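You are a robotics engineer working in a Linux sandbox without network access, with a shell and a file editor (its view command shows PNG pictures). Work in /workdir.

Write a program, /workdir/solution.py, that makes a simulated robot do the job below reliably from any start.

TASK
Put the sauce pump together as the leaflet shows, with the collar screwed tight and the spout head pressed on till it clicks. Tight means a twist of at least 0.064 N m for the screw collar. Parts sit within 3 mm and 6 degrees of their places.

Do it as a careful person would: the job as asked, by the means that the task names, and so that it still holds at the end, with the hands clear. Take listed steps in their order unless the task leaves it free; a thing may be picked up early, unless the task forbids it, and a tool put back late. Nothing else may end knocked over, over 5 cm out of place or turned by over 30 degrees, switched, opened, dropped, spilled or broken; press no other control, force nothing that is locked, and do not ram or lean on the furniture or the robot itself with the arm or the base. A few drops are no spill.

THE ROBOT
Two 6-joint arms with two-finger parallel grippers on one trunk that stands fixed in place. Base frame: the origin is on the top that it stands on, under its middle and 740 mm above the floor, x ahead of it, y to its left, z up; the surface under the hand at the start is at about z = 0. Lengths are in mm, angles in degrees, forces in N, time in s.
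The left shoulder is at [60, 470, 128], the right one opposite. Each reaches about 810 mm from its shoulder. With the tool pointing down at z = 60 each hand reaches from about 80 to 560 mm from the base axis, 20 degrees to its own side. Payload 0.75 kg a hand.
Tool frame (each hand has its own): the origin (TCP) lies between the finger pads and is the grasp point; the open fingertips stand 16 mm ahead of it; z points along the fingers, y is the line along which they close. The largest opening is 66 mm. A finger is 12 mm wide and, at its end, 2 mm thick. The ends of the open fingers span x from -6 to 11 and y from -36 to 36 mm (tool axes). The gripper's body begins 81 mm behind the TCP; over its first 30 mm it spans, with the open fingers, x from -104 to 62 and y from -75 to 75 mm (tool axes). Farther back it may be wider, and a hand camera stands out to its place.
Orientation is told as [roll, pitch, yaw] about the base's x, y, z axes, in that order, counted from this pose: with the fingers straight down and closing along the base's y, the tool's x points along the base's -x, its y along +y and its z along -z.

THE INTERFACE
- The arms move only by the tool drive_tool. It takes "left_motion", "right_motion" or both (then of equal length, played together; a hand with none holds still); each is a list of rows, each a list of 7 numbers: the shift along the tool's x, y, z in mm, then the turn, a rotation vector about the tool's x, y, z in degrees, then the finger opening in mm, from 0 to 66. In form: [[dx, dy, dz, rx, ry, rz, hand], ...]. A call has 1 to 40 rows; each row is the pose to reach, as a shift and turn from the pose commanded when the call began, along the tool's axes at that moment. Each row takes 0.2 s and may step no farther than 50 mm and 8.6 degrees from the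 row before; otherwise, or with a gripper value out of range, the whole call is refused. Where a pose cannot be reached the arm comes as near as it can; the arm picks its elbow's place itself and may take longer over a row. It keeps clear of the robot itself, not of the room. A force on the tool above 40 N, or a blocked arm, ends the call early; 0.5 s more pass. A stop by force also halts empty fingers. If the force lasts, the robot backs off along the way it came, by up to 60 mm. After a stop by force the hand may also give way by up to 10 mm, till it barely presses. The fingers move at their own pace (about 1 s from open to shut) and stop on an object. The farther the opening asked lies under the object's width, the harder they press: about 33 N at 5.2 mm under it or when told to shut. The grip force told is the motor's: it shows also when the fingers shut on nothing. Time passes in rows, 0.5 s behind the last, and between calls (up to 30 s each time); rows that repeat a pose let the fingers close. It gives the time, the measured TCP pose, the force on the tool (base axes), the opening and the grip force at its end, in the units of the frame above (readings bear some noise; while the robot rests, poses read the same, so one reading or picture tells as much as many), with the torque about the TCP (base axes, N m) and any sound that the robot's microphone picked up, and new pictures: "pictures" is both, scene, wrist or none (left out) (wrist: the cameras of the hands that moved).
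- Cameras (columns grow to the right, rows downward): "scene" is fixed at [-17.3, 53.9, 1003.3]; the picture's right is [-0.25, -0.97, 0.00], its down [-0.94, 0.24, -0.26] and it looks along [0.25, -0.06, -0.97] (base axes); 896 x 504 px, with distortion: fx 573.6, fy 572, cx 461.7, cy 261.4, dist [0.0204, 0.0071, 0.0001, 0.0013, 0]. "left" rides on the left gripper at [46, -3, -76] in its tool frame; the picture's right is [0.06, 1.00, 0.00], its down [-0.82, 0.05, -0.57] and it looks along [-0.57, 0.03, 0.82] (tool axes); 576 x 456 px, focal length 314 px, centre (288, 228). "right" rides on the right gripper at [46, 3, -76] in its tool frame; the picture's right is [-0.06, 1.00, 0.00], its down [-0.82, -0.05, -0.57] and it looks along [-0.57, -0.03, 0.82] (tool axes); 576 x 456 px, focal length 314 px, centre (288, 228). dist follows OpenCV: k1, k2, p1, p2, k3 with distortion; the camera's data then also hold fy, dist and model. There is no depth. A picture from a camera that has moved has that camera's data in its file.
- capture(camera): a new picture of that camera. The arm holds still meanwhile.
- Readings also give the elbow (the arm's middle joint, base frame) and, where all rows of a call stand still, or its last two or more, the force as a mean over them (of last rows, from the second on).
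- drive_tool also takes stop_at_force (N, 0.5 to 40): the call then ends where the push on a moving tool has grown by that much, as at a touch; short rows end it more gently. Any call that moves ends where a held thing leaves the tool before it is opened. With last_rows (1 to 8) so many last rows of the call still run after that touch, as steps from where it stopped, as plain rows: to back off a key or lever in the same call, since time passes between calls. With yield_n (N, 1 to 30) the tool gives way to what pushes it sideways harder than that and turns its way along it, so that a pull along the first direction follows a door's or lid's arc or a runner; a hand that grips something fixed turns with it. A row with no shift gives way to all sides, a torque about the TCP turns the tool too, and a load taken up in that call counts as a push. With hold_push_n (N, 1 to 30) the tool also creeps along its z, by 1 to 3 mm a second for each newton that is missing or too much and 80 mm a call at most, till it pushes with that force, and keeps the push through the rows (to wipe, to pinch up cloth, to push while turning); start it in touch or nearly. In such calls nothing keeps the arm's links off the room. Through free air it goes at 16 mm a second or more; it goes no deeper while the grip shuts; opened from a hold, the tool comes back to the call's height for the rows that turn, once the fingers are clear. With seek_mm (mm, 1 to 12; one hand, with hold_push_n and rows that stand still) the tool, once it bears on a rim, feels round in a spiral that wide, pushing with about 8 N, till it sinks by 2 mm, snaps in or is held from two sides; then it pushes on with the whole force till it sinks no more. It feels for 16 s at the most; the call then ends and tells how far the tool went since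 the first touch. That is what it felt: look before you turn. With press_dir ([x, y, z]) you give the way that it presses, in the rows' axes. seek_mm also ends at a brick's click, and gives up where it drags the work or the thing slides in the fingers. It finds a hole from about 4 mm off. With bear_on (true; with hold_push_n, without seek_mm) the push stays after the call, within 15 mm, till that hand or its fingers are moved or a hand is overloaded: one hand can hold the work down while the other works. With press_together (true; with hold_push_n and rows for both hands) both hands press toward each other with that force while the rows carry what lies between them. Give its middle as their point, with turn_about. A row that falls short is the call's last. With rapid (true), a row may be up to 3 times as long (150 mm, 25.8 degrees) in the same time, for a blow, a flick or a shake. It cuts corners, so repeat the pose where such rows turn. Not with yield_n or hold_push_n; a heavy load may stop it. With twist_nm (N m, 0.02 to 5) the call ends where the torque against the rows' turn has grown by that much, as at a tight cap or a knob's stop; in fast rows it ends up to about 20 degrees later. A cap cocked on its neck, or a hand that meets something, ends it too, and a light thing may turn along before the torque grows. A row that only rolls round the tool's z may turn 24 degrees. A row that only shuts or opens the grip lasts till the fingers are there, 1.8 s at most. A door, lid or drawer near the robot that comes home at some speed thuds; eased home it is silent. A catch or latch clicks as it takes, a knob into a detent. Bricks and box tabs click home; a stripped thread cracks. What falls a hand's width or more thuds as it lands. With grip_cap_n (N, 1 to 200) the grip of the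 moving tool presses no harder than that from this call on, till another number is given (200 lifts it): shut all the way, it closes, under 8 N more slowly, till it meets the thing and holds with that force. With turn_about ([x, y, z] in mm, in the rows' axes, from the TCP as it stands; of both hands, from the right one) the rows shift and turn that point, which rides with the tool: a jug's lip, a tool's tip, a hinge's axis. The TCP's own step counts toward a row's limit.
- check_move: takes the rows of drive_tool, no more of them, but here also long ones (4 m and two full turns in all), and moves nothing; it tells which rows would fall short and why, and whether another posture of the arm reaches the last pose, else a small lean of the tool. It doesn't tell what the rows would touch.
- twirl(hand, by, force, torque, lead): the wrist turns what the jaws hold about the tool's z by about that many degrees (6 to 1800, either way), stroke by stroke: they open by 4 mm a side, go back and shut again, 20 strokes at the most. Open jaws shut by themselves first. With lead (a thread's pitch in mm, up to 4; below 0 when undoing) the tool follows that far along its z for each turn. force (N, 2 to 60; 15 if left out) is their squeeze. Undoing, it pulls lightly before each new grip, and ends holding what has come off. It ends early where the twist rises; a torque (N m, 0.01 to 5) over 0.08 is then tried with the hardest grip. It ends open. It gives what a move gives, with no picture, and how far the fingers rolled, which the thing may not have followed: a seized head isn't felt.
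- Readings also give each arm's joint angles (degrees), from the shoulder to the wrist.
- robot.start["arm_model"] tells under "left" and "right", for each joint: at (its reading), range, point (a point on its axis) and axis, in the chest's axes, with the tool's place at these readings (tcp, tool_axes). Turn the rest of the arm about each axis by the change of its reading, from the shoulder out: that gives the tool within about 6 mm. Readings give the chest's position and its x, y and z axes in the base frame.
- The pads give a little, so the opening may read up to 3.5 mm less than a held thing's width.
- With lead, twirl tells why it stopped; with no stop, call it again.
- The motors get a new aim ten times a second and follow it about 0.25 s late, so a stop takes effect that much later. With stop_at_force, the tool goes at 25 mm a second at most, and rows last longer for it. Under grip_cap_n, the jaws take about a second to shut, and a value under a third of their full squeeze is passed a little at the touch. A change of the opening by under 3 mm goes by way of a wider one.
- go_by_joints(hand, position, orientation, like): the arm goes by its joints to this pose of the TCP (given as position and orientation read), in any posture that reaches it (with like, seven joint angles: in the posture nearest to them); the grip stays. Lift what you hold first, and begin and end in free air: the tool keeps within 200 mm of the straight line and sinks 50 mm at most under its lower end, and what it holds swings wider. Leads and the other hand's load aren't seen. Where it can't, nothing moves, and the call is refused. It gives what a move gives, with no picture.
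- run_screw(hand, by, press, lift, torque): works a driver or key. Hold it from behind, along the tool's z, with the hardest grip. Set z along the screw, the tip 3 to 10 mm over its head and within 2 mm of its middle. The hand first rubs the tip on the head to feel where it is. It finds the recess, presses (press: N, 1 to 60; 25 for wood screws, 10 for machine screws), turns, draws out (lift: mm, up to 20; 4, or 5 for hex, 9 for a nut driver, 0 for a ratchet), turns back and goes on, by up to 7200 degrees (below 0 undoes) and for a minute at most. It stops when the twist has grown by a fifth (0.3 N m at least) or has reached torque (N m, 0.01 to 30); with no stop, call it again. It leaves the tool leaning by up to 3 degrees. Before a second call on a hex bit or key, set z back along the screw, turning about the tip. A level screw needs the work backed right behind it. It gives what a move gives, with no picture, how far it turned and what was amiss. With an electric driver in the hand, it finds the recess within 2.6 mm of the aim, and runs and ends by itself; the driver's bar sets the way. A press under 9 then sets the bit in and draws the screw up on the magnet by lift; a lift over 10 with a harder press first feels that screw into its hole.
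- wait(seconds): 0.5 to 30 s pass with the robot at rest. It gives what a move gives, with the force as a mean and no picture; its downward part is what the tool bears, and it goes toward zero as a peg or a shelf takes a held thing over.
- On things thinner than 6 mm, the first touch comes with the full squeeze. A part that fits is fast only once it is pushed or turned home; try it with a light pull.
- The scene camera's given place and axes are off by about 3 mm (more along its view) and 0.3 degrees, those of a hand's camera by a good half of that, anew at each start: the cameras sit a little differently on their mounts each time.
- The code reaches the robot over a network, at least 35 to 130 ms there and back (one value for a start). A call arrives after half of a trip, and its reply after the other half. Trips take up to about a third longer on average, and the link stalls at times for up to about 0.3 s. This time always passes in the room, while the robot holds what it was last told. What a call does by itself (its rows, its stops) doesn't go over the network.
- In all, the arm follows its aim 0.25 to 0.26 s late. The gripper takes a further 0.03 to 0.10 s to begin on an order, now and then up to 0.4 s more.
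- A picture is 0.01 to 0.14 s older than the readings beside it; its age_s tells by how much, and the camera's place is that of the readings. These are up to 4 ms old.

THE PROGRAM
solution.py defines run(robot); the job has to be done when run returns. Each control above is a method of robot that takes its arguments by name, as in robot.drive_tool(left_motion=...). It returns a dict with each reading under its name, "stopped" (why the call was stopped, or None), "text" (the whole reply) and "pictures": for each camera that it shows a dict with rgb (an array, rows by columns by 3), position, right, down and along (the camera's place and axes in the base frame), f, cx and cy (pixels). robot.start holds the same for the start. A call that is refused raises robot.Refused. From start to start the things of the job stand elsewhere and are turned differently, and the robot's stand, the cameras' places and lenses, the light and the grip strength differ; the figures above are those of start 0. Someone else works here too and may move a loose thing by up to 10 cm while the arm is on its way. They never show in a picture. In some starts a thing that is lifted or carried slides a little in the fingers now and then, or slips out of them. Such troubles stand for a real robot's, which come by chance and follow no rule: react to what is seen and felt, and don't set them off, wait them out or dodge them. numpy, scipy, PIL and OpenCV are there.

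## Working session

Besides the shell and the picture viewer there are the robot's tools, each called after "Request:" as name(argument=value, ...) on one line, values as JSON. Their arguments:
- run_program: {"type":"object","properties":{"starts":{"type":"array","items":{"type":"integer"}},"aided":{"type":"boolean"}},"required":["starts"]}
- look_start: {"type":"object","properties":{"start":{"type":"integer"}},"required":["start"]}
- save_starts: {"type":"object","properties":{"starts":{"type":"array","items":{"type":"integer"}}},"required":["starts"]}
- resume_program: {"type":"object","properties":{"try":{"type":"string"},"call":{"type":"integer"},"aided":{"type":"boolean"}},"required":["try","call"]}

Start 0 reads:
time_s: 0.0
left_position: [322.6, 143.8, 263.7]
left_orientation: [0.7, 0.5, -0.2]
left_ft_force: [0.2, -0.4, 0.2]
left_moment: [0.05, 0.01, 0.04]
left_finger_gap: 66.0
left_grip_force: 0.0
left_joint angles: [51.2, 13.4, 0.0, 65.6, 0.0, 101.9, 50.9]
left_elbow: [139.9, 371.1, 406.0]
right_position: [333.5, -114.1, 234.6]
right_orientation: [-0.6, 0.4, 0.3]
right_ft_force: [-1.2, -0.7, 0.3]
right_moment: [0.02, -0.01, -0.02]
right_finger_gap: 66.0
right_grip_force: 0.0
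right_joint angles: [52.4, 19.1, 0.0, 62.8, 0.0, 98.9, 52.2]
right_elbow: [153.8, -347.0, 391.9]
chest position: [-0.1, 0.1, 128.1]
chest axes: [[1.0, 0.0004, 0.0], [-0.0004, 1.0, 0.0], [0.0, 0.0, 1.0]]
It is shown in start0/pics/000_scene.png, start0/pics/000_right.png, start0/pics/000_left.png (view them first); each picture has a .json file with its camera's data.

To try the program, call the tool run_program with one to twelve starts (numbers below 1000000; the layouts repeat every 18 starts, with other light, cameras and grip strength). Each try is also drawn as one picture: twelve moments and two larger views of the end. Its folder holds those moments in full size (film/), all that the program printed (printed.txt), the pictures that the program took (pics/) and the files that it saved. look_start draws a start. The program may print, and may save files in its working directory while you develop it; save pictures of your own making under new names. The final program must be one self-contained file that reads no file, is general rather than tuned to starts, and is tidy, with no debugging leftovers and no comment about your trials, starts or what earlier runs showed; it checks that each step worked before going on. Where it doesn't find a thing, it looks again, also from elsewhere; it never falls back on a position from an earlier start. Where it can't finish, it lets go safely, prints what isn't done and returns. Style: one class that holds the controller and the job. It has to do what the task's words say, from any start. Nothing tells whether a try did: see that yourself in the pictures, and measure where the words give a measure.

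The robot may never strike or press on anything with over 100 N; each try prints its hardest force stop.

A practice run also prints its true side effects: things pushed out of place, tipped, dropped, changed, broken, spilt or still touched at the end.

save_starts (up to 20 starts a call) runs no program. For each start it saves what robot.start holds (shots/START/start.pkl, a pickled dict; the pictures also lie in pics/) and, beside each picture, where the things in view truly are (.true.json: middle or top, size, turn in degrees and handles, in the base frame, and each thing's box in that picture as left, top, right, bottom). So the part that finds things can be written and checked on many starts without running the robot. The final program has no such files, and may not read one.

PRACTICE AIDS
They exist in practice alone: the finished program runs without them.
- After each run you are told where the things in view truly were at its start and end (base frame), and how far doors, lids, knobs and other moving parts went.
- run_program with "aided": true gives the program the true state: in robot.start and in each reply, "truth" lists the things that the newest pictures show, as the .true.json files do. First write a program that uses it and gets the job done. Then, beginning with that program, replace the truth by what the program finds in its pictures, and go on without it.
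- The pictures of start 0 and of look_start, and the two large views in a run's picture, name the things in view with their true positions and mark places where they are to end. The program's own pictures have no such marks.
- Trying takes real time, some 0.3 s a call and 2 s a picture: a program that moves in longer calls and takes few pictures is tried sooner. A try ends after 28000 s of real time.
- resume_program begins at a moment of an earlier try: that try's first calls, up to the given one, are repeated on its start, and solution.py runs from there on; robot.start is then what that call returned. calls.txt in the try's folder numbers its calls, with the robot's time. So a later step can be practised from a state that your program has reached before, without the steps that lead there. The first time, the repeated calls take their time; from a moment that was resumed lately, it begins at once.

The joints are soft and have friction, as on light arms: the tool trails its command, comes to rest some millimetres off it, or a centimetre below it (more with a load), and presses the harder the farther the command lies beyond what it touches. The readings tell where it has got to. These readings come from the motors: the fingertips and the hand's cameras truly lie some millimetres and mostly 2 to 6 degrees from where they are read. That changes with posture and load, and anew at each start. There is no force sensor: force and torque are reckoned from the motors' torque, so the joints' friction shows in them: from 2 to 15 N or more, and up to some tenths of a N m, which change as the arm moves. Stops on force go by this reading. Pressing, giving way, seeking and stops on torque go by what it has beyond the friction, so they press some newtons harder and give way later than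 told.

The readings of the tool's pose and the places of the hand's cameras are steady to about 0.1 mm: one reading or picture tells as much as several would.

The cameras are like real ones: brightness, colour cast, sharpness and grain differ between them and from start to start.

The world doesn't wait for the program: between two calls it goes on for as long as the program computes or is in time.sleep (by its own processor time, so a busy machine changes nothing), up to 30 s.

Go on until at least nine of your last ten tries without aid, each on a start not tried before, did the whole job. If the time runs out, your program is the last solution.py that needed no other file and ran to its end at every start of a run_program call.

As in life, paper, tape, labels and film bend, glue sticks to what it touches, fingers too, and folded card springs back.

```bash
cd /workdir; ls -laR . | head -50; cat start0/pics/*.json; nproc; free -g; python3 -c "import cv2, numpy, scipy; print(cv2.__version__, numpy.__version__, scipy.__version__)"; pip list 2>/dev/null
```

```text
.:
total 16
drwxr-xr-x  4 agent agent 4096 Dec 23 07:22 .
drwxr-xr-x 22 root  root  4096 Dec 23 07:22 ..
drwxr-xr-x  2 agent agent 4096 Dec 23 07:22 pics
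drwxr-xr-x  3 agent agent 4096 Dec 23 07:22 start0

./pics:
total 8
drwxr-xr-x 2 agent agent 4096 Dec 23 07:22 .
drwxr-xr-x 4 agent agent 4096 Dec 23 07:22 ..

./start0:
total 12
drwxr-xr-x 3 agent agent 4096 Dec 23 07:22 .
drwxr-xr-x 4 agent agent 4096 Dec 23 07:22 ..
drwxr-xr-x 2 agent agent 4096 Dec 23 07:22 pics

./start0/pics:
total 1444
drwxr-xr-x 2 agent agent   4096 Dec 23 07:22 .
drwxr-xr-x 3 agent agent   4096 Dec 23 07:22 ..
-rw-r--r-- 1 agent agent    193 Jan  1  1970 000_left.json
-rw-r--r-- 1 agent agent 398917 Jan  1  1970 000_left.png
-rw-r--r-- 1 agent agent    195 Jan  1  1970 000_right.json
-rw-r--r-- 1 agent agent 349834 Jan  1  1970 000_right.png
-rw-r--r-- 1 agent agent    272 Jan  1  1970 000_scene.json
-rw-r--r-- 1 agent agent 703814 Jan  1  1970 000_scene.png
{"position": [276.8, 139.6, 341.0], "right": [-0.0558, 0.9983, 0.0135], "down": [0.8229, 0.0384, 0.5668], "along": [0.5654, 0.0427, -0.8238], "f": 314.3, "cx": 288.0, "cy": 228.0, "age_s": 0.1}{"position": [287.3, -110.5, 311.3], "right": [0.0558, 0.9984, -0.0099], "down": [0.822, -0.0402, 0.568], "along": [0.5667, -0.0399, -0.823], "f": 314.3, "cx": 288.0, "cy": 228.0, "age_s": 0.086}{"position": [-17.3, 53.9, 1003.3], "right": [-0.2464, -0.9692, 0.0], "down": [-0.937, 0.2383, -0.2553], "along": [0.2474, -0.0629, -0.9669], "f": 573.6, "cx": 461.7, "cy": 261.4, "fy": 572.0, "dist": [0.0204, 0.0071, 0.0001, 0.0013, 0], "model": "radial", "age_s": 0.108}2
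               total        used        free      shared  buff/cache   available
Mem:               3           0           3           0           0           3
Swap:              0           0           0
4.12.0 2.3.5 1.16.1
```

View /workdir/start0/pics/000_scene.png

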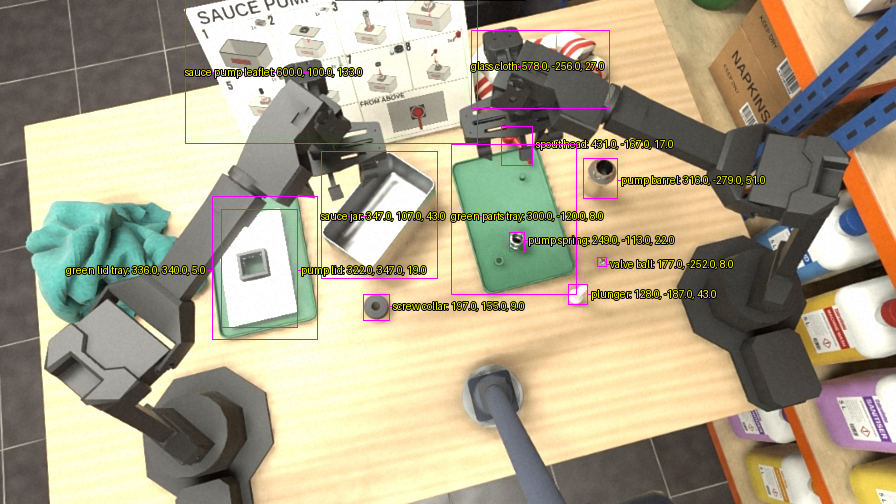

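View /workdir/start0/pics/000_right.png

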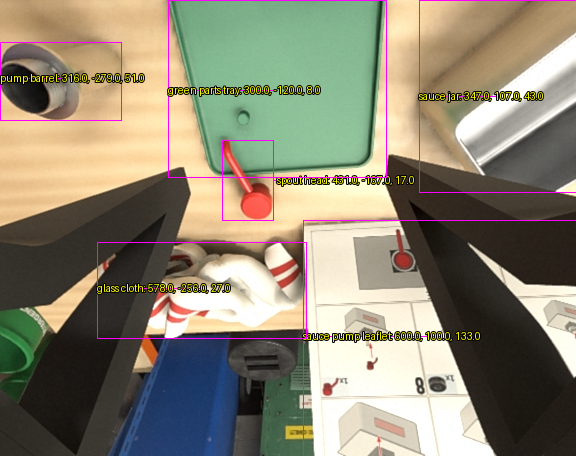

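View /workdir/start0/pics/000_left.png

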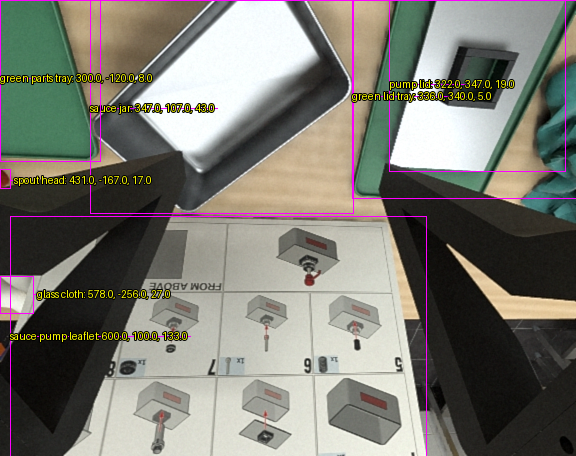

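Request:
save_starts(starts=[0,1,2,3,4,5,6,7,8,9,10,11,12,13,14,15,16,17])

```text
shots/0: start.pkl, pics/000_scene.true.json, pics/000_right.true.json, pics/000_left.true.json
shots/1: start.pkl, pics/000_scene.true.json, pics/000_right.true.json, pics/000_left.true.json
shots/2: start.pkl, pics/000_scene.true.json, pics/000_right.true.json, pics/000_left.true.json
shots/3: start.pkl, pics/000_scene.true.json, pics/000_right.true.json, pics/000_left.true.json
shots/4: start.pkl, pics/000_scene.true.json, pics/000_right.true.json, pics/000_left.true.json
shots/5: start.pkl, pics/000_scene.true.json, pics/000_right.true.json, pics/000_left.true.json
shots/6: start.pkl, pics/000_scene.true.json, pics/000_right.true.json, pics/000_left.true.json
shots/7: start.pkl, pics/000_scene.true.json, pics/000_right.true.json, pics/000_left.true.json
shots/8: start.pkl, pics/000_scene.true.json, pics/000_right.true.json, pics/000_left.true.json
shots/9: start.pkl, pics/000_scene.true.json, pics/000_right.true.json, pics/000_left.true.json
shots/10: start.pkl, pics/000_scene.true.json, pics/000_right.true.json, pics/000_left.true.json
shots/11: start.pkl, pics/000_scene.true.json, pics/000_right.true.json, pics/000_left.true.json
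shots/12: start.pkl, pics/000_scene.true.json, pics/000_right.true.json, pics/000_left.true.json
shots/13: start.pkl, pics/000_scene.true.json, pics/000_right.true.json, pics/000_left.true.json
shots/14: start.pkl, pics/000_scene.true.json, pics/000_right.true.json, pics/000_left.true.json
shots/15: start.pkl, pics/000_scene.true.json, pics/000_right.true.json, pics/000_left.true.json
shots/16: start.pkl, pics/000_scene.true.json, pics/000_right.true.json, pics/000_left.true.json
shots/17: start.pkl, pics/000_scene.true.json, pics/000_right.true.json, pics/000_left.true.json
```

```bash
cd /workdir; ls -R shots/0; cat shots/0/pics/000_scene.true.json; echo; python3 -c "
import pickle
d=pickle.load(open('shots/0/start.pkl','rb'))
for k,v in d.items():
    if k=='pictures':
        for c,p in v.items():
            print(c,{a:(b if a!='rgb' else b.shape) for a,b in p.items()})
    else: print(k,repr(v))
"
```

```text
shots/0:
pics
start.pkl

shots/0/pics:
000_left.json
000_left.png
000_left.true.json
000_right.json
000_right.png
000_right.true.json
000_scene.json
000_scene.png
000_scene.true.json
{"time_s": 0.0, "things": [{"name": "sauce jar", "centre": [347.0, 107.0, 43.0], "size": [190.0, 110.0, 85.0], "yaw": 130.0, "tilt": 0, "foot_top_z": [0.0, 85.0], "box": [321, 151, 437, 278]}, {"name": "pump lid", "centre": [322.0, 347.0, 19.0], "size": [196.0, 116.0, 29.0], "yaw": -1.0, "tilt": 0, "foot_top_z": [4.0, 33.0], "box": [221, 209, 297, 327]}, {"name": "pump barrel", "centre": [316.0, -279.0, 51.0], "size": [48.0, 48.0, 102.0], "yaw": 141.0, "tilt": 0, "foot_top_z": [0.0, 102.0], "box": [583, 158, 617, 198]}, {"name": "valve ball", "centre": [177.0, -252.0, 8.0], "size": [16.0, 16.0, 16.0], "yaw": -19.0, "tilt": 0, "foot_top_z": [0.0, 16.0], "box": [597, 257, 606, 266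]}, {"name": "pump spring", "centre": [249.0, -113.0, 22.0], "size": [25.0, 24.0, 36.0], "yaw": 57.0, "tilt": 0, "foot_top_z": [4.0, 40.0], "box": [509, 232, 524, 251]}, {"name": "plunger", "centre": [128.0, -187.0, 43.0], "size": [25.0, 25.0, 86.0], "yaw": 37.0, "tilt": 0, "foot_top_z": [0.0, 86.0], "box": [568, 284, 587, 304]}, {"name": "screw collar", "centre": [197.0, 155.0, 9.0], "size": [42.0, 42.0, 17.0], "yaw": -71.0, "tilt": 0, "foot_top_z": [0.0, 17.0], "box": [363, 294, 389, 320]}, {"name": "spout head", "centre": [431.0, -167.0, 17.0], "size": [34.0, 89.0, 33.0], "yaw": -70.0, "tilt": 0, "foot_top_z": [0.0, 33.0], "box": [501, 126, 532, 165]}, {"name": "green parts tray", "centre": [300.0, -120.0, 8.0], "size": [170.0, 260.0, 16.0], "yaw": -90.0, "tilt": 0, "foot_top_z": [0.0, 16.0], "box": [451, 144, 576, 294]}, {"name": "sauce pump leaflet", "centre": [600.0, 100.0, 133.0], "size": [420.0, 193.0, 265.0], "yaw": -90.0, "tilt": 0, "foot_top_z": [0.0, 265.0], "box": [185, -1, 477, 143]}, {"name": "green lid tray", "centre": [336.0, 340.0, 5.0], "size": [170.0, 260.0, 10.0], "yaw": -91.0, "tilt": 0, "foot_top_z": [0.0, 10.0], "box": [212, 196, 317, 339]}, {"name": "glass cloth", "centre": [578.0, -256.0, 27.0], "corners": [[534.0, -376.0, 6.0], [622.0, -335.0, 33.0], [642.0, -133.0, 1.0], [532.0, -131.0, 20.0]], "top_z": 87.0, "own_corners": [[540.0, -300.0, 1.0], [548.0, -385.0, 6.0], [612.0, -285.0, 1.0], [522.0, -140.0, 11.0]], "lies_open": 0.17, "box": [471, 30, 609, 108]}]}
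stopped None
text 'time_s: 0.0\nleft_position: [322.6, 143.8, 263.7]\nleft_orientation: [0.7, 0.5, -0.2]\nleft_ft_force: [0.2, -0.4, 0.2]\nleft_moment: [0.05, 0.01, 0.04]\nleft_finger_gap: 66.0\nleft_grip_force: 0.0\nleft_joint angles: [51.2, 13.4, 0.0, 65.6, 0.0, 101.9, 50.9]\nleft_elbow: [139.9, 371.1, 406.0]\nright_position: [333.5, -114.1, 234.6]\nright_orientation: [-0.6, 0.4, 0.3]\nright_ft_force: [-1.2, -0.7, 0.3]\nright_moment: [0.02, -0.01, -0.02]\nright_finger_gap: 66.0\nright_grip_force: 0.0\nright_joint angles: [52.4, 19.1, 0.0, 62.8, 0.0, 98.9, 52.2]\nright_elbow: [153.8, -347.0, 391.9]\nchest position: [-0.1, 0.1, 128.1]\nchest axes: [[1.0, 0.0004, 0.0], [-0.0004, 1.0, 0.0], [0.0, 0.0, 1.0]]'
time_s 0.0
left_position [322.6, 143.8, 263.7]
left_orientation [0.7, 0.5, -0.2]
left_ft_force [0.2, -0.4, 0.2]
left_moment [0.05, 0.01, 0.04]
left_finger_gap 66.0
left_grip_force 0.0
left_joint angles [51.2, 13.4, 0.0, 65.6, 0.0, 101.9, 50.9]
left_elbow [139.9, 371.1, 406.0]
right_position [333.5, -114.1, 234.6]
right_orientation [-0.6, 0.4, 0.3]
right_ft_force [-1.2, -0.7, 0.3]
right_moment [0.02, -0.01, -0.02]
right_finger_gap 66.0
right_grip_force 0.0
right_joint angles [52.4, 19.1, 0.0, 62.8, 0.0, 98.9, 52.2]
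right_elbow [153.8, -347.0, 391.9]
chest position [-0.1, 0.1, 128.1]
chest axes [[1.0, 0.0004, 0.0], [-0.0004, 1.0, 0.0], [0.0, 0.0, 1.0]]
scene {'position': array([ -17.3,   53.9, 1003.3]), 'right': array([-0.2464, -0.9692,  0.    ]), 'down': array([-0.937 ,  0.2383, -0.2553]), 'along': array([ 0.2474, -0.0629, -0.9669]), 'f': 573.6, 'cx': 461.7, 'cy': 261.4, 'fy': 572.0, 'dist': array([0.0204, 0.0071, 0.0001, 0.0013, 0.    ]), 'model': 'radial', 'age_s': 0.108, 'rgb': (504, 896, 3)}
right {'position': array([ 287.3, -110.5,  311.3]), 'right': array([ 0.0558,  0.9984, -0.0099]), 'down': array([ 0.822 , -0.0402,  0.568 ]), 'along': array([ 0.5667, -0.0399, -0.823 ]), 'f': 314.3, 'cx': 288.0, 'cy': 228.0, 'age_s': 0.086, 'rgb': (456, 576, 3)}
left {'position': array([276.8, 139.6, 341. ]), 'right': array([-0.0558,  0.9983,  0.0135]), 'down': array([0.8229, 0.0384, 0.5668]), 'along': array([ 0.5654,  0.0427, -0.8238]), 'f': 314.3, 'cx': 288.0, 'cy': 228.0, 'age_s': 0.1, 'rgb': (456, 576, 3)}
arm_model {'left': {'at': [51.18, 13.39, 0.0, 65.56, 0.01, 101.94, 50.92], 'range': [[-175.0, 175.0], [-104.0, 70.0], [0.0, 0.0], [2.0, 178.0], [-175.0, 175.0], [-105.0, 126.0], [-175.0, 175.0]], 'point': [[60.0, 470.0, -48.0], [60.0, 470.0, 0.0], [60.0, 470.0, 0.0], [139.9, 370.7, 278.1], [262.9, 217.8, 316.4], [324.4, 141.3, 335.6], [323.4, 142.6, 230.9]], 'axis': [[0.0, 0.0, -1.0], [0.7791, 0.6269, 0.0], [0.0, 0.0, 0.0], [0.7791, 0.6269, 0.0], [-0.6152, 0.7647, -0.1916], [0.7792, 0.6268, -0.0002], [0.0098, -0.012, 0.9999]], 'slides': [False, False, False, False, False, False, False], 'tcp': [322.5, 143.7, 135.9], 'tool_axes': [[-1.0, 0.0037, 0.0091], [0.0039, 0.9999, 0.0119], [-0.009, 0.012, -0.9999]]}, 'right': {'at': [52.44, 19.1, 0.0, 62.79, 0.02, 98.88, 52.16], 'range': [[-175.0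, 175.0], [-104.0, 70.0], [0.0, 0.0], [2.0, 178.0], [-175.0, 175.0], [-105.0, 126.0], [-175.0, 175.0]], 'point': [[60.0, -470.0, -48.0], [60.0, -470.0, 0.0], [60.0, -470.0, 0.0], [154.2, -347.6, 264.0], [274.9, -190.6, 292.2], [335.2, -112.1, 306.3], [334.3, -113.2, 201.6]], 'axis': [[0.0, 0.0, 1.0], [-0.7927, 0.6096, 0.0], [0.0, 0.0, 0.0], [-0.7927, 0.6096, 0.0], [0.6035, 0.7848, 0.141], [-0.7927, 0.6095, 0.0004], [-0.0085, -0.0104, -0.9999]], 'slides': [False, False, False, False, False, False, False], 'tcp': [333.6, -114.2, 106.6], 'tool_axes': [[-1.0, -0.004, 0.0078], [-0.0041, 0.9999, -0.0104], [-0.0077, -0.0104, -0.9999]]}}
```

```bash
cd /workdir; python3 -c "
import json
for s in range(18):
    d=json.load(open(f'shots/{s}/pics/000_scene.true.json'))
    print('---',s)
    for t in d['things']:
        print('  ',t['name'],t['centre'],t.get('size'),t.get('yaw'),t.get('tilt'),t.get('foot_top_z'), {k:v for k,v in t.items() if k not in ('name','centre','size','yaw','tilt','foot_top_z','box','corners','own_corners','top_z','lies_open')} or '')
"
mkdir -p view; python3 -c "
import cv2, numpy as np
for k in range(3):
    ims=[cv2.imread(f'shots/{s}/pics/000_scene.png') for s in range(6*k,6*k+6)]
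    cv2.imwrite(f'view/scenes{k}.png',np.vstack([np.hstack(ims[i:i+2]) for i in (0,2,4)]))
"
```

```text
--- 0
   sauce jar [347.0, 107.0, 43.0] [190.0, 110.0, 85.0] 130.0 0 [0.0, 85.0] 
   pump lid [322.0, 347.0, 19.0] [196.0, 116.0, 29.0] -1.0 0 [4.0, 33.0] 
   pump barrel [316.0, -279.0, 51.0] [48.0, 48.0, 102.0] 141.0 0 [0.0, 102.0] 
   valve ball [177.0, -252.0, 8.0] [16.0, 16.0, 16.0] -19.0 0 [0.0, 16.0] 
   pump spring [249.0, -113.0, 22.0] [25.0, 24.0, 36.0] 57.0 0 [4.0, 40.0] 
   plunger [128.0, -187.0, 43.0] [25.0, 25.0, 86.0] 37.0 0 [0.0, 86.0] 
   screw collar [197.0, 155.0, 9.0] [42.0, 42.0, 17.0] -71.0 0 [0.0, 17.0] 
   spout head [431.0, -167.0, 17.0] [34.0, 89.0, 33.0] -70.0 0 [0.0, 33.0] 
   green parts tray [300.0, -120.0, 8.0] [170.0, 260.0, 16.0] -90.0 0 [0.0, 16.0] 
   sauce pump leaflet [600.0, 100.0, 133.0] [420.0, 193.0, 265.0] -90.0 0 [0.0, 265.0] 
   green lid tray [336.0, 340.0, 5.0] [170.0, 260.0, 10.0] -91.0 0 [0.0, 10.0] 
   glass cloth [578.0, -256.0, 27.0] None None None None 
--- 1
   sauce jar [185.0, 103.0, 43.0] [190.0, 110.0, 85.0] -94.0 0 [0.0, 85.0] 
   pump lid [226.0, 318.0, 19.0] [196.0, 116.0, 29.0] -21.0 0 [4.0, 33.0] 
   pump barrel [74.0, -273.0, 51.0] [48.0, 48.0, 102.0] -108.0 0 [0.0, 102.0] 
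   valve ball [135.0, -38.0, 18.0] [16.0, 16.0, 16.0] -109.0 0 [10.0, 26.0] 
   pump spring [171.0, -252.0, 18.0] [25.0, 24.0, 36.0] -98.0 0 [0.0, 36.0] 
   plunger [304.0, 103.0, 43.0] [25.0, 25.0, 86.0] 149.0 0 [0.0, 86.0] 
   screw collar [232.0, -160.0, 13.0] [42.0, 42.0, 17.0] 75.0 0 [4.0, 21.0] 
   spout head [320.0, -173.0, 17.0] [34.0, 89.0, 33.0] -63.0 0 [0.0, 33.0] 
   teal t-shirt [282.0, 583.0, 44.0] None None None None {'neck': [392.0, 551.0, 5.0]}
   green lid tray [200.0, 320.0, 5.0] [170.0, 260.0, 10.0] -90.0 0 [0.0, 10.0] 
   sauce pump leaflet [505.0, 121.0, 133.0] [420.0, 193.0, 265.0] -89.0 0 [0.0, 265.0] 
   glass cloth [478.0, -256.0, 27.0] None None None None 
   green parts tray [200.0, -120.0, 8.0] [170.0, 260.0, 16.0] -90.0 0 [0.0, 16.0] 
--- 2
   sauce jar [298.0, 61.0, 43.0] [190.0, 110.0, 85.0] 0.0 0 [0.0, 85.0] 
   pump lid [273.0, 268.0, 19.0] [196.0, 116.0, 29.0] 6.0 0 [4.0, 33.0] 
   pump barrel [225.0, -194.0, 55.0] [48.0, 48.0, 102.0] -130.0 0 [4.0, 106.0] 
   valve ball [379.0, -315.0, 8.0] [16.0, 16.0, 16.0] 74.0 0 [0.0, 16.0] 
   pump spring [431.0, -242.0, 18.0] [25.0, 24.0, 36.0] -178.0 0 [0.0, 36.0] 
   plunger [-33.0, -139.0, 43.0] [25.0, 25.0, 86.0] 51.0 0 [0.0, 86.0] 
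   screw collar [234.0, -318.0, 9.0] [42.0, 42.0, 17.0] -28.0 0 [0.0, 17.0] 
   spout head [393.0, -98.0, 17.0] [34.0, 89.0, 33.0] 15.0 0 [0.0, 33.0] 
   teal t-shirt [332.0, 533.0, 44.0] None None None None {'neck': [442.0, 501.0, 5.0]}
   green lid tray [271.0, 285.0, 5.0] [170.0, 260.0, 10.0] -94.0 0 [0.0, 10.0] 
   green parts tray [250.0, -170.0, 8.0] [170.0, 260.0, 16.0] -90.0 0 [0.0, 16.0] 
   glass cloth [527.0, -307.0, 27.0] None None None None 
--- 3
   sauce jar [182.0, 89.0, 43.0] [190.0, 110.0, 85.0] -102.0 0 [0.0, 85.0] 
   pump lid [192.0, 311.0, 19.0] [196.0, 116.0, 29.0] 3.0 0 [4.0, 33.0] 
   pump barrel [340.0, 164.0, 51.0] [48.0, 48.0, 102.0] -132.0 0 [0.0, 102.0] 
   valve ball [123.0, -110.0, 12.0] [16.0, 16.0, 16.0] 91.0 0 [4.0, 20.0] 
   pump spring [280.0, -61.0, 22.0] [25.0, 24.0, 36.0] 167.0 0 [4.0, 40.0] 
   plunger [342.0, -211.0, 43.0] [25.0, 25.0, 86.0] 116.0 0 [0.0, 86.0] 
   screw collar [205.0, -244.0, 9.0] [42.0, 42.0, 17.0] -140.0 0 [0.0, 17.0] 
   spout head [317.0, 44.0, 17.0] [34.0, 89.0, 33.0] -130.0 0 [0.0, 33.0] 
   sauce pump leaflet [502.0, 118.0, 133.0] [420.0, 193.0, 265.0] -87.0 0 [0.0, 265.0] 
   green parts tray [200.0, -120.0, 8.0] [170.0, 260.0, 16.0] -90.0 0 [0.0, 16.0] 
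   glass cloth [477.0, -257.0, 27.0] None None None None 
   green lid tray [192.0, 311.0, 5.0] [170.0, 260.0, 10.0] -87.0 0 [0.0, 10.0] 
--- 4
   sauce jar [315.0, 164.0, 43.0] [190.0, 110.0, 85.0] -180.0 0 [0.0, 85.0] 
   pump lid [269.0, 340.0, 19.0] [196.0, 116.0, 29.0] 2.0 0 [4.0, 33.0] 
   pump barrel [385.0, 40.0, 51.0] [48.0, 48.0, 102.0] -68.0 0 [0.0, 102.0] 
   valve ball [441.0, 11.0, 8.0] [16.0, 16.0, 16.0] 176.0 0 [0.0, 16.0] 
   pump spring [70.0, -73.0, 18.0] [25.0, 24.0, 36.0] -112.0 0 [0.0, 36.0] 
   plunger [485.0, -207.0, 43.0] [25.0, 25.0, 86.0] -73.0 0 [0.0, 86.0] 
   screw collar [290.0, 69.0, 9.0] [42.0, 42.0, 17.0] -177.0 0 [0.0, 17.0] 
   spout head [86.0, -227.0, 17.0] [34.0, 89.0, 33.0] -5.0 0 [0.0, 33.0] 
   green parts tray [300.0, -120.0, 8.0] [170.0, 260.0, 16.0] -90.0 0 [0.0, 16.0] 
   green lid tray [269.0, 340.0, 5.0] [170.0, 260.0, 10.0] -88.0 0 [0.0, 10.0] 
   sauce pump leaflet [600.0, 100.0, 133.0] [420.0, 193.0, 265.0] -90.0 0 [0.0, 265.0] 
   glass cloth [578.0, -256.0, 27.0] None None None None 
   teal t-shirt [381.0, 583.0, 44.0] None None None None {'neck': [492.0, 551.0, 5.0]}
--- 5
   sauce jar [292.0, 97.0, 43.0] [190.0, 110.0, 85.0] 7.0 0 [0.0, 85.0] 
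   pump lid [273.0, 322.0, 19.0] [196.0, 116.0, 29.0] 1.0 0 [4.0, 33.0] 
   pump barrel [457.0, -119.0, 51.0] [48.0, 48.0, 102.0] 19.0 0 [0.0, 102.0] 
   valve ball [114.0, -221.0, 8.0] [16.0, 16.0, 16.0] -177.0 0 [0.0, 16.0] 
   pump spring [395.0, -139.0, 22.0] [25.0, 24.0, 36.0] 116.0 0 [4.0, 40.0] 
   plunger [430.0, 56.0, 43.0] [25.0, 25.0, 86.0] -103.0 0 [0.0, 86.0] 
   screw collar [442.0, -258.0, 9.0] [42.0, 42.0, 17.0] 53.0 0 [0.0, 17.0] 
   spout head [220.0, -80.0, 21.0] [34.0, 89.0, 33.0] -178.0 0 [4.0, 37.0] 
   sauce pump leaflet [600.0, 100.0, 133.0] [420.0, 193.0, 265.0] -90.0 0 [0.0, 265.0] 
   green parts tray [300.0, -120.0, 8.0] [170.0, 260.0, 16.0] -90.0 0 [0.0, 16.0] 
   green lid tray [273.0, 322.0, 5.0] [170.0, 260.0, 10.0] -89.0 0 [0.0, 10.0] 
   glass cloth [578.0, -256.0, 27.0] None None None None 
--- 6
   sauce jar [366.0, 140.0, 43.0] [190.0, 110.0, 85.0] -175.0 0 [0.0, 85.0] 
   pump lid [291.0, 324.0, 19.0] [196.0, 116.0, 29.0] 172.0 0 [4.0, 33.0] 
   pump barrel [478.0, -222.0, 51.0] [48.0, 48.0, 102.0] 112.0 0 [0.0, 102.0] 
   valve ball [362.0, -204.0, 18.0] [16.0, 16.0, 16.0] -176.0 0 [10.0, 26.0] 
   pump spring [121.0, 127.0, 18.0] [25.0, 24.0, 36.0] 18.0 0 [0.0, 36.0] 
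   plunger [211.0, 146.0, 43.0] [25.0, 25.0, 86.0] -89.0 0 [0.0, 86.0] 
   screw collar [385.0, 5.0, 9.0] [42.0, 42.0, 17.0] -52.0 0 [0.0, 17.0] 
   spout head [114.0, -172.0, 17.0] [34.0, 89.0, 33.0] -6.0 0 [0.0, 33.0] 
   green parts tray [300.0, -120.0, 8.0] [170.0, 260.0, 16.0] -90.0 0 [0.0, 16.0] 
   green lid tray [315.0, 327.0, 5.0] [170.0, 260.0, 10.0] -89.0 0 [0.0, 10.0] 
   sauce pump leaflet [600.0, 100.0, 133.0] [420.0, 193.0, 265.0] -90.0 0 [0.0, 265.0] 
   glass cloth [578.0, -256.0, 27.0] None None None None 
--- 7
   sauce jar [274.0, 117.0, 43.0] [190.0, 110.0, 85.0] 88.0 0 [0.0, 85.0] 
   pump lid [320.0, 327.0, 19.0] [196.0, 116.0, 29.0] -4.0 0 [4.0, 33.0] 
   pump barrel [127.0, -217.0, 51.0] [48.0, 48.0, 102.0] -83.0 0 [0.0, 102.0] 
   valve ball [376.0, 200.0, 8.0] [16.0, 16.0, 16.0] -116.0 0 [0.0, 16.0] 
   pump spring [280.0, -273.0, 18.0] [25.0, 24.0, 36.0] 48.0 0 [0.0, 36.0] 
   plunger [424.0, 115.0, 43.0] [25.0, 25.0, 86.0] -136.0 0 [0.0, 86.0] 
   screw collar [303.0, -64.0, 13.0] [42.0, 42.0, 17.0] -86.0 0 [4.0, 21.0] 
   spout head [400.0, -270.0, 17.0] [34.0, 89.0, 33.0] 80.0 0 [0.0, 33.0] 
   green parts tray [300.0, -120.0, 8.0] [170.0, 260.0, 16.0] -90.0 0 [0.0, 16.0] 
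   sauce pump leaflet [614.0, 105.0, 133.0] [420.0, 193.0, 265.0] -90.0 0 [0.0, 265.0] 
   glass cloth [578.0, -256.0, 27.0] None None None None 
   green lid tray [320.0, 327.0, 5.0] [170.0, 260.0, 10.0] -94.0 0 [0.0, 10.0] 
--- 8
   sauce jar [348.0, 77.0, 43.0] [190.0, 110.0, 85.0] 161.0 0 [0.0, 85.0] 
   pump lid [322.0, 321.0, 19.0] [196.0, 116.0, 29.0] -2.0 0 [4.0, 33.0] 
   pump barrel [313.0, -132.0, 55.0] [48.0, 48.0, 102.0] -57.0 0 [4.0, 106.0] 
   valve ball [246.0, 242.0, 18.0] [16.0, 16.0, 16.0] -80.0 0 [10.0, 26.0] 
   pump spring [83.0, -73.0, 18.0] [25.0, 24.0, 36.0] -18.0 0 [0.0, 36.0] 
   plunger [323.0, -268.0, 43.0] [25.0, 25.0, 86.0] -174.0 0 [0.0, 86.0] 
   screw collar [493.0, -170.0, 9.0] [42.0, 42.0, 17.0] -103.0 0 [0.0, 17.0] 
   spout head [159.0, -202.0, 17.0] [34.0, 89.0, 33.0] -179.0 0 [0.0, 33.0] 
   sauce pump leaflet [600.0, 100.0, 133.0] [420.0, 193.0, 265.0] -90.0 0 [0.0, 265.0] 
   green parts tray [300.0, -120.0, 8.0] [170.0, 260.0, 16.0] -90.0 0 [0.0, 16.0] 
   green lid tray [322.0, 321.0, 5.0] [170.0, 260.0, 10.0] -92.0 0 [0.0, 10.0] 
   glass cloth [578.0, -256.0, 27.0] None None None None 
--- 9
   sauce jar [317.0, 17.0, 43.0] [190.0, 110.0, 85.0] 138.0 0 [0.0, 85.0] 
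   pump lid [227.0, 232.0, 19.0] [196.0, 116.0, 29.0] 3.0 0 [4.0, 33.0] 
   pump barrel [361.0, -181.0, 55.0] [48.0, 48.0, 102.0] -131.0 0 [4.0, 106.0] 
   valve ball [144.0, -137.0, 18.0] [16.0, 16.0, 16.0] 37.0 0 [10.0, 26.0] 
   pump spring [242.0, -121.0, 18.0] [25.0, 24.0, 36.0] -119.0 0 [0.0, 36.0] 
   plunger [178.0, -261.0, 47.0] [25.0, 25.0, 86.0] -144.0 0 [4.0, 90.0] 
   screw collar [69.0, -328.0, 9.0] [42.0, 42.0, 17.0] 146.0 0 [0.0, 17.0] 
   spout head [359.0, -327.0, 17.0] [34.0, 89.0, 33.0] -174.0 0 [0.0, 33.0] 
   teal t-shirt [332.0, 483.0, 44.0] None None None None {'neck': [442.0, 451.0, 5.0]}
   green parts tray [250.0, -220.0, 8.0] [170.0, 260.0, 16.0] -90.0 0 [0.0, 16.0] 
   glass cloth [528.0, -356.0, 27.0] None None None None 
   green lid tray [227.0, 232.0, 5.0] [170.0, 260.0, 10.0] -87.0 0 [0.0, 10.0] 
--- 10
   sauce jar [245.0, 110.0, 43.0] [190.0, 110.0, 85.0] 97.0 0 [0.0, 85.0] 
   pump lid [313.0, 327.0, 19.0] [196.0, 116.0, 29.0] -6.0 0 [4.0, 33.0] 
   pump barrel [447.0, 52.0, 51.0] [48.0, 48.0, 102.0] 102.0 0 [0.0, 102.0] 
   valve ball [391.0, 6.0, 8.0] [16.0, 16.0, 16.0] -111.0 0 [0.0, 16.0] 
   pump spring [451.0, -252.0, 18.0] [25.0, 24.0, 36.0] -158.0 0 [0.0, 36.0] 
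   plunger [407.0, -101.0, 47.0] [25.0, 25.0, 86.0] -77.0 0 [4.0, 90.0] 
   screw collar [331.0, -88.0, 13.0] [42.0, 42.0, 17.0] -27.0 0 [4.0, 21.0] 
   spout head [135.0, -136.0, 17.0] [34.0, 89.0, 33.0] 143.0 0 [0.0, 33.0] 
   green parts tray [306.0, -124.0, 8.0] [170.0, 260.0, 16.0] -89.0 0 [0.0, 16.0] 
   sauce pump leaflet [609.0, 102.0, 133.0] [420.0, 193.0, 265.0] -89.0 0 [0.0, 265.0] 
   green lid tray [313.0, 327.0, 5.0] [170.0, 260.0, 10.0] -96.0 0 [0.0, 10.0] 
   glass cloth [577.0, -257.0, 27.0] None None None None 
--- 11
   sauce jar [191.0, 65.0, 43.0] [190.0, 110.0, 85.0] -87.0 0 [0.0, 85.0] 
   pump lid [220.0, 286.0, 19.0] [196.0, 116.0, 29.0] 4.0 0 [4.0, 33.0] 
   pump barrel [347.0, -239.0, 51.0] [48.0, 48.0, 102.0] -32.0 0 [0.0, 102.0] 
   valve ball [263.0, -146.0, 12.0] [16.0, 16.0, 16.0] -179.0 0 [4.0, 20.0] 
   pump spring [75.0, -284.0, 18.0] [25.0, 24.0, 36.0] 3.0 0 [0.0, 36.0] 
   plunger [196.0, -71.0, 43.0] [25.0, 25.0, 86.0] 178.0 0 [0.0, 86.0] 
   screw collar [166.0, -180.0, 13.0] [42.0, 42.0, 17.0] 74.0 0 [4.0, 21.0] 
   spout head [279.0, -339.0, 17.0] [34.0, 89.0, 33.0] 28.0 0 [0.0, 33.0] 
   teal t-shirt [282.0, 533.0, 44.0] None None None None {'neck': [392.0, 501.0, 5.0]}
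   glass cloth [477.0, -307.0, 27.0] None None None None 
   green lid tray [220.0, 286.0, 5.0] [170.0, 260.0, 10.0] -86.0 0 [0.0, 10.0] 
   green parts tray [200.0, -170.0, 8.0] [170.0, 260.0, 16.0] -90.0 0 [0.0, 16.0] 
   box of nitrile gloves [380.0, -850.0, 241.0] [215.0, 122.0, 66.0] 90.0 0 [208.0, 274.0] 
--- 12
   sauce jar [202.0, 99.0, 43.0] [190.0, 110.0, 85.0] -52.0 0 [0.0, 85.0] 
   pump lid [175.0, 315.0, 19.0] [196.0, 116.0, 29.0] 3.0 0 [4.0, 33.0] 
   pump barrel [54.0, -248.0, 51.0] [48.0, 48.0, 102.0] 98.0 0 [0.0, 102.0] 
   valve ball [345.0, 163.0, 8.0] [16.0, 16.0, 16.0] 112.0 0 [0.0, 16.0] 
   pump spring [366.0, -95.0, 18.0] [25.0, 24.0, 36.0] -166.0 0 [0.0, 36.0] 
   plunger [345.0, -43.0, 43.0] [25.0, 25.0, 86.0] 169.0 0 [0.0, 86.0] 
   screw collar [229.0, -250.0, 9.0] [42.0, 42.0, 17.0] -54.0 0 [0.0, 17.0] 
   spout head [186.0, -84.0, 21.0] [34.0, 89.0, 33.0] -120.0 0 [4.0, 37.0] 
   teal t-shirt [282.0, 583.0, 44.0] None None None None {'neck': [392.0, 551.0, 5.0]}
   glass cloth [477.0, -257.0, 27.0] None None None None 
   green parts tray [200.0, -120.0, 8.0] [170.0, 260.0, 16.0] -90.0 0 [0.0, 16.0] 
   green lid tray [175.0, 315.0, 5.0] [170.0, 260.0, 10.0] -87.0 0 [0.0, 10.0] 
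   sauce pump leaflet [509.0, 134.0, 133.0] [420.0, 193.0, 265.0] -92.0 0 [0.0, 265.0] 
--- 13
   sauce jar [237.0, 98.0, 43.0] [190.0, 110.0, 85.0] -96.0 0 [0.0, 85.0] 
   pump lid [246.0, 338.0, 19.0] [196.0, 116.0, 29.0] 0.0 0 [4.0, 33.0] 
   pump barrel [374.0, 28.0, 51.0] [48.0, 48.0, 102.0] -120.0 0 [0.0, 102.0] 
   valve ball [87.0, -164.0, 8.0] [16.0, 16.0, 16.0] 30.0 0 [0.0, 16.0] 
   pump spring [310.0, -52.0, 22.0] [25.0, 24.0, 36.0] 176.0 0 [4.0, 40.0] 
   plunger [385.0, 192.0, 43.0] [25.0, 25.0, 86.0] 80.0 0 [0.0, 86.0] 
   screw collar [230.0, -313.0, 9.0] [42.0, 42.0, 17.0] -161.0 0 [0.0, 17.0] 
   spout head [224.0, -275.0, 17.0] [34.0, 89.0, 33.0] 80.0 180 [0.0, 33.0] 
   sauce pump leaflet [549.0, 120.0, 133.0] [420.0, 193.0, 265.0] -89.0 0 [0.0, 265.0] 
   green parts tray [250.0, -120.0, 8.0] [170.0, 260.0, 16.0] -90.0 0 [0.0, 16.0] 
   green lid tray [246.0, 338.0, 5.0] [170.0, 260.0, 10.0] -90.0 0 [0.0, 10.0] 
   glass cloth [528.0, -256.0, 27.0] None None None None 
--- 14
   sauce jar [259.0, 101.0, 43.0] [190.0, 110.0, 85.0] 85.0 0 [0.0, 85.0] 
   pump lid [268.0, 337.0, 19.0] [196.0, 116.0, 29.0] -3.0 0 [4.0, 33.0] 
   pump barrel [440.0, 40.0, 51.0] [48.0, 48.0, 102.0] 27.0 0 [0.0, 102.0] 
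   valve ball [349.0, -144.0, 12.0] [16.0, 16.0, 16.0] -173.0 0 [4.0, 20.0] 
   pump spring [409.0, -59.0, 22.0] [25.0, 24.0, 36.0] 32.0 0 [4.0, 40.0] 
   plunger [222.0, -169.0, 47.0] [25.0, 25.0, 86.0] -79.0 0 [4.0, 90.0] 
   screw collar [258.0, -232.0, 9.0] [42.0, 42.0, 17.0] 95.0 0 [0.0, 17.0] 
   spout head [437.0, -167.0, 21.0] [34.0, 89.0, 33.0] 67.0 0 [4.0, 37.0] 
   green parts tray [300.0, -120.0, 8.0] [170.0, 260.0, 16.0] -90.0 0 [0.0, 16.0] 
   sauce pump leaflet [600.0, 100.0, 133.0] [420.0, 193.0, 265.0] -90.0 0 [0.0, 265.0] 
   green lid tray [268.0, 337.0, 5.0] [170.0, 260.0, 10.0] -93.0 0 [0.0, 10.0] 
   glass cloth [577.0, -257.0, 27.0] None None None None 
--- 15
   sauce jar [182.0, 89.0, 43.0] [190.0, 110.0, 85.0] -86.0 0 [0.0, 85.0] 
   pump lid [166.0, 296.0, 19.0] [196.0, 116.0, 29.0] -3.0 0 [4.0, 33.0] 
   pump barrel [100.0, -274.0, 51.0] [48.0, 48.0, 102.0] -62.0 0 [0.0, 102.0] 
   valve ball [372.0, -177.0, 8.0] [16.0, 16.0, 16.0] 85.0 0 [0.0, 16.0] 
   pump spring [303.0, -82.0, 22.0] [25.0, 24.0, 36.0] -151.0 0 [4.0, 40.0] 
   plunger [185.0, -266.0, 43.0] [25.0, 25.0, 86.0] 164.0 0 [0.0, 86.0] 
   screw collar [288.0, 101.0, 9.0] [42.0, 42.0, 17.0] 18.0 0 [0.0, 17.0] 
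   spout head [269.0, -272.0, 17.0] [34.0, 89.0, 33.0] -27.0 0 [0.0, 33.0] 
   sauce pump leaflet [507.0, 114.0, 133.0] [420.0, 193.0, 265.0] -89.0 0 [0.0, 265.0] 
   green parts tray [200.0, -120.0, 8.0] [170.0, 260.0, 16.0] -90.0 0 [0.0, 16.0] 
   glass cloth [478.0, -256.0, 27.0] None None None None 
   green lid tray [200.0, 320.0, 5.0] [170.0, 260.0, 10.0] -90.0 0 [0.0, 10.0] 
--- 16
   sauce jar [281.0, 119.0, 43.0] [190.0, 110.0, 85.0] -91.0 0 [0.0, 85.0] 
   pump lid [290.0, 325.0, 19.0] [196.0, 116.0, 29.0] -4.0 0 [4.0, 33.0] 
   pump barrel [465.0, -226.0, 51.0] [48.0, 48.0, 102.0] 3.0 0 [0.0, 102.0] 
   valve ball [201.0, -104.0, 12.0] [16.0, 16.0, 16.0] 99.0 74 [1.0, 23.0] 
   pump spring [387.0, 178.0, 18.0] [25.0, 24.0, 36.0] -79.0 0 [0.0, 36.0] 
   plunger [449.0, -31.0, 43.0] [25.0, 25.0, 86.0] 68.0 0 [0.0, 86.0] 
   screw collar [104.0, -146.0, 9.0] [42.0, 42.0, 17.0] 16.0 0 [0.0, 17.0] 
   spout head [408.0, 49.0, 17.0] [34.0, 89.0, 33.0] -60.0 0 [0.0, 33.0] 
   green parts tray [300.0, -120.0, 8.0] [170.0, 260.0, 16.0] -90.0 0 [0.0, 16.0] 
   green lid tray [290.0, 325.0, 5.0] [170.0, 260.0, 10.0] -94.0 0 [0.0, 10.0] 
   sauce pump leaflet [600.0, 100.0, 133.0] [420.0, 193.0, 265.0] -90.0 0 [0.0, 265.0] 
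   glass cloth [578.0, -256.0, 27.0] None None None None 
--- 17
   sauce jar [186.0, 112.0, 43.0] [190.0, 110.0, 85.0] -16.0 0 [0.0, 85.0] 
   pump lid [237.0, 337.0, 19.0] [196.0, 116.0, 29.0] 1.0 0 [4.0, 33.0] 
   pump barrel [48.0, -253.0, 51.0] [48.0, 48.0, 102.0] 49.0 0 [0.0, 102.0] 
   valve ball [50.0, 80.0, 8.0] [16.0, 16.0, 16.0] 156.0 0 [0.0, 16.0] 
   pump spring [208.0, -104.0, 22.0] [25.0, 24.0, 36.0] 8.0 0 [4.0, 40.0] 
   plunger [182.0, -62.0, 47.0] [25.0, 25.0, 86.0] -92.0 0 [4.0, 90.0] 
   screw collar [204.0, -270.0, 9.0] [42.0, 42.0, 17.0] 141.0 0 [0.0, 17.0] 
   spout head [335.0, -199.0, 21.0] [34.0, 89.0, 33.0] 66.0 0 [4.0, 37.0] 
   green parts tray [200.0, -120.0, 8.0] [170.0, 260.0, 16.0] -90.0 0 [0.0, 16.0] 
   sauce pump leaflet [503.0, 111.0, 133.0] [420.0, 193.0, 265.0] -88.0 0 [0.0, 265.0] 
   glass cloth [477.0, -257.0, 27.0] None None None None 
   green lid tray [237.0, 337.0, 5.0] [170.0, 260.0, 10.0] -89.0 0 [0.0, 10.0] 
```

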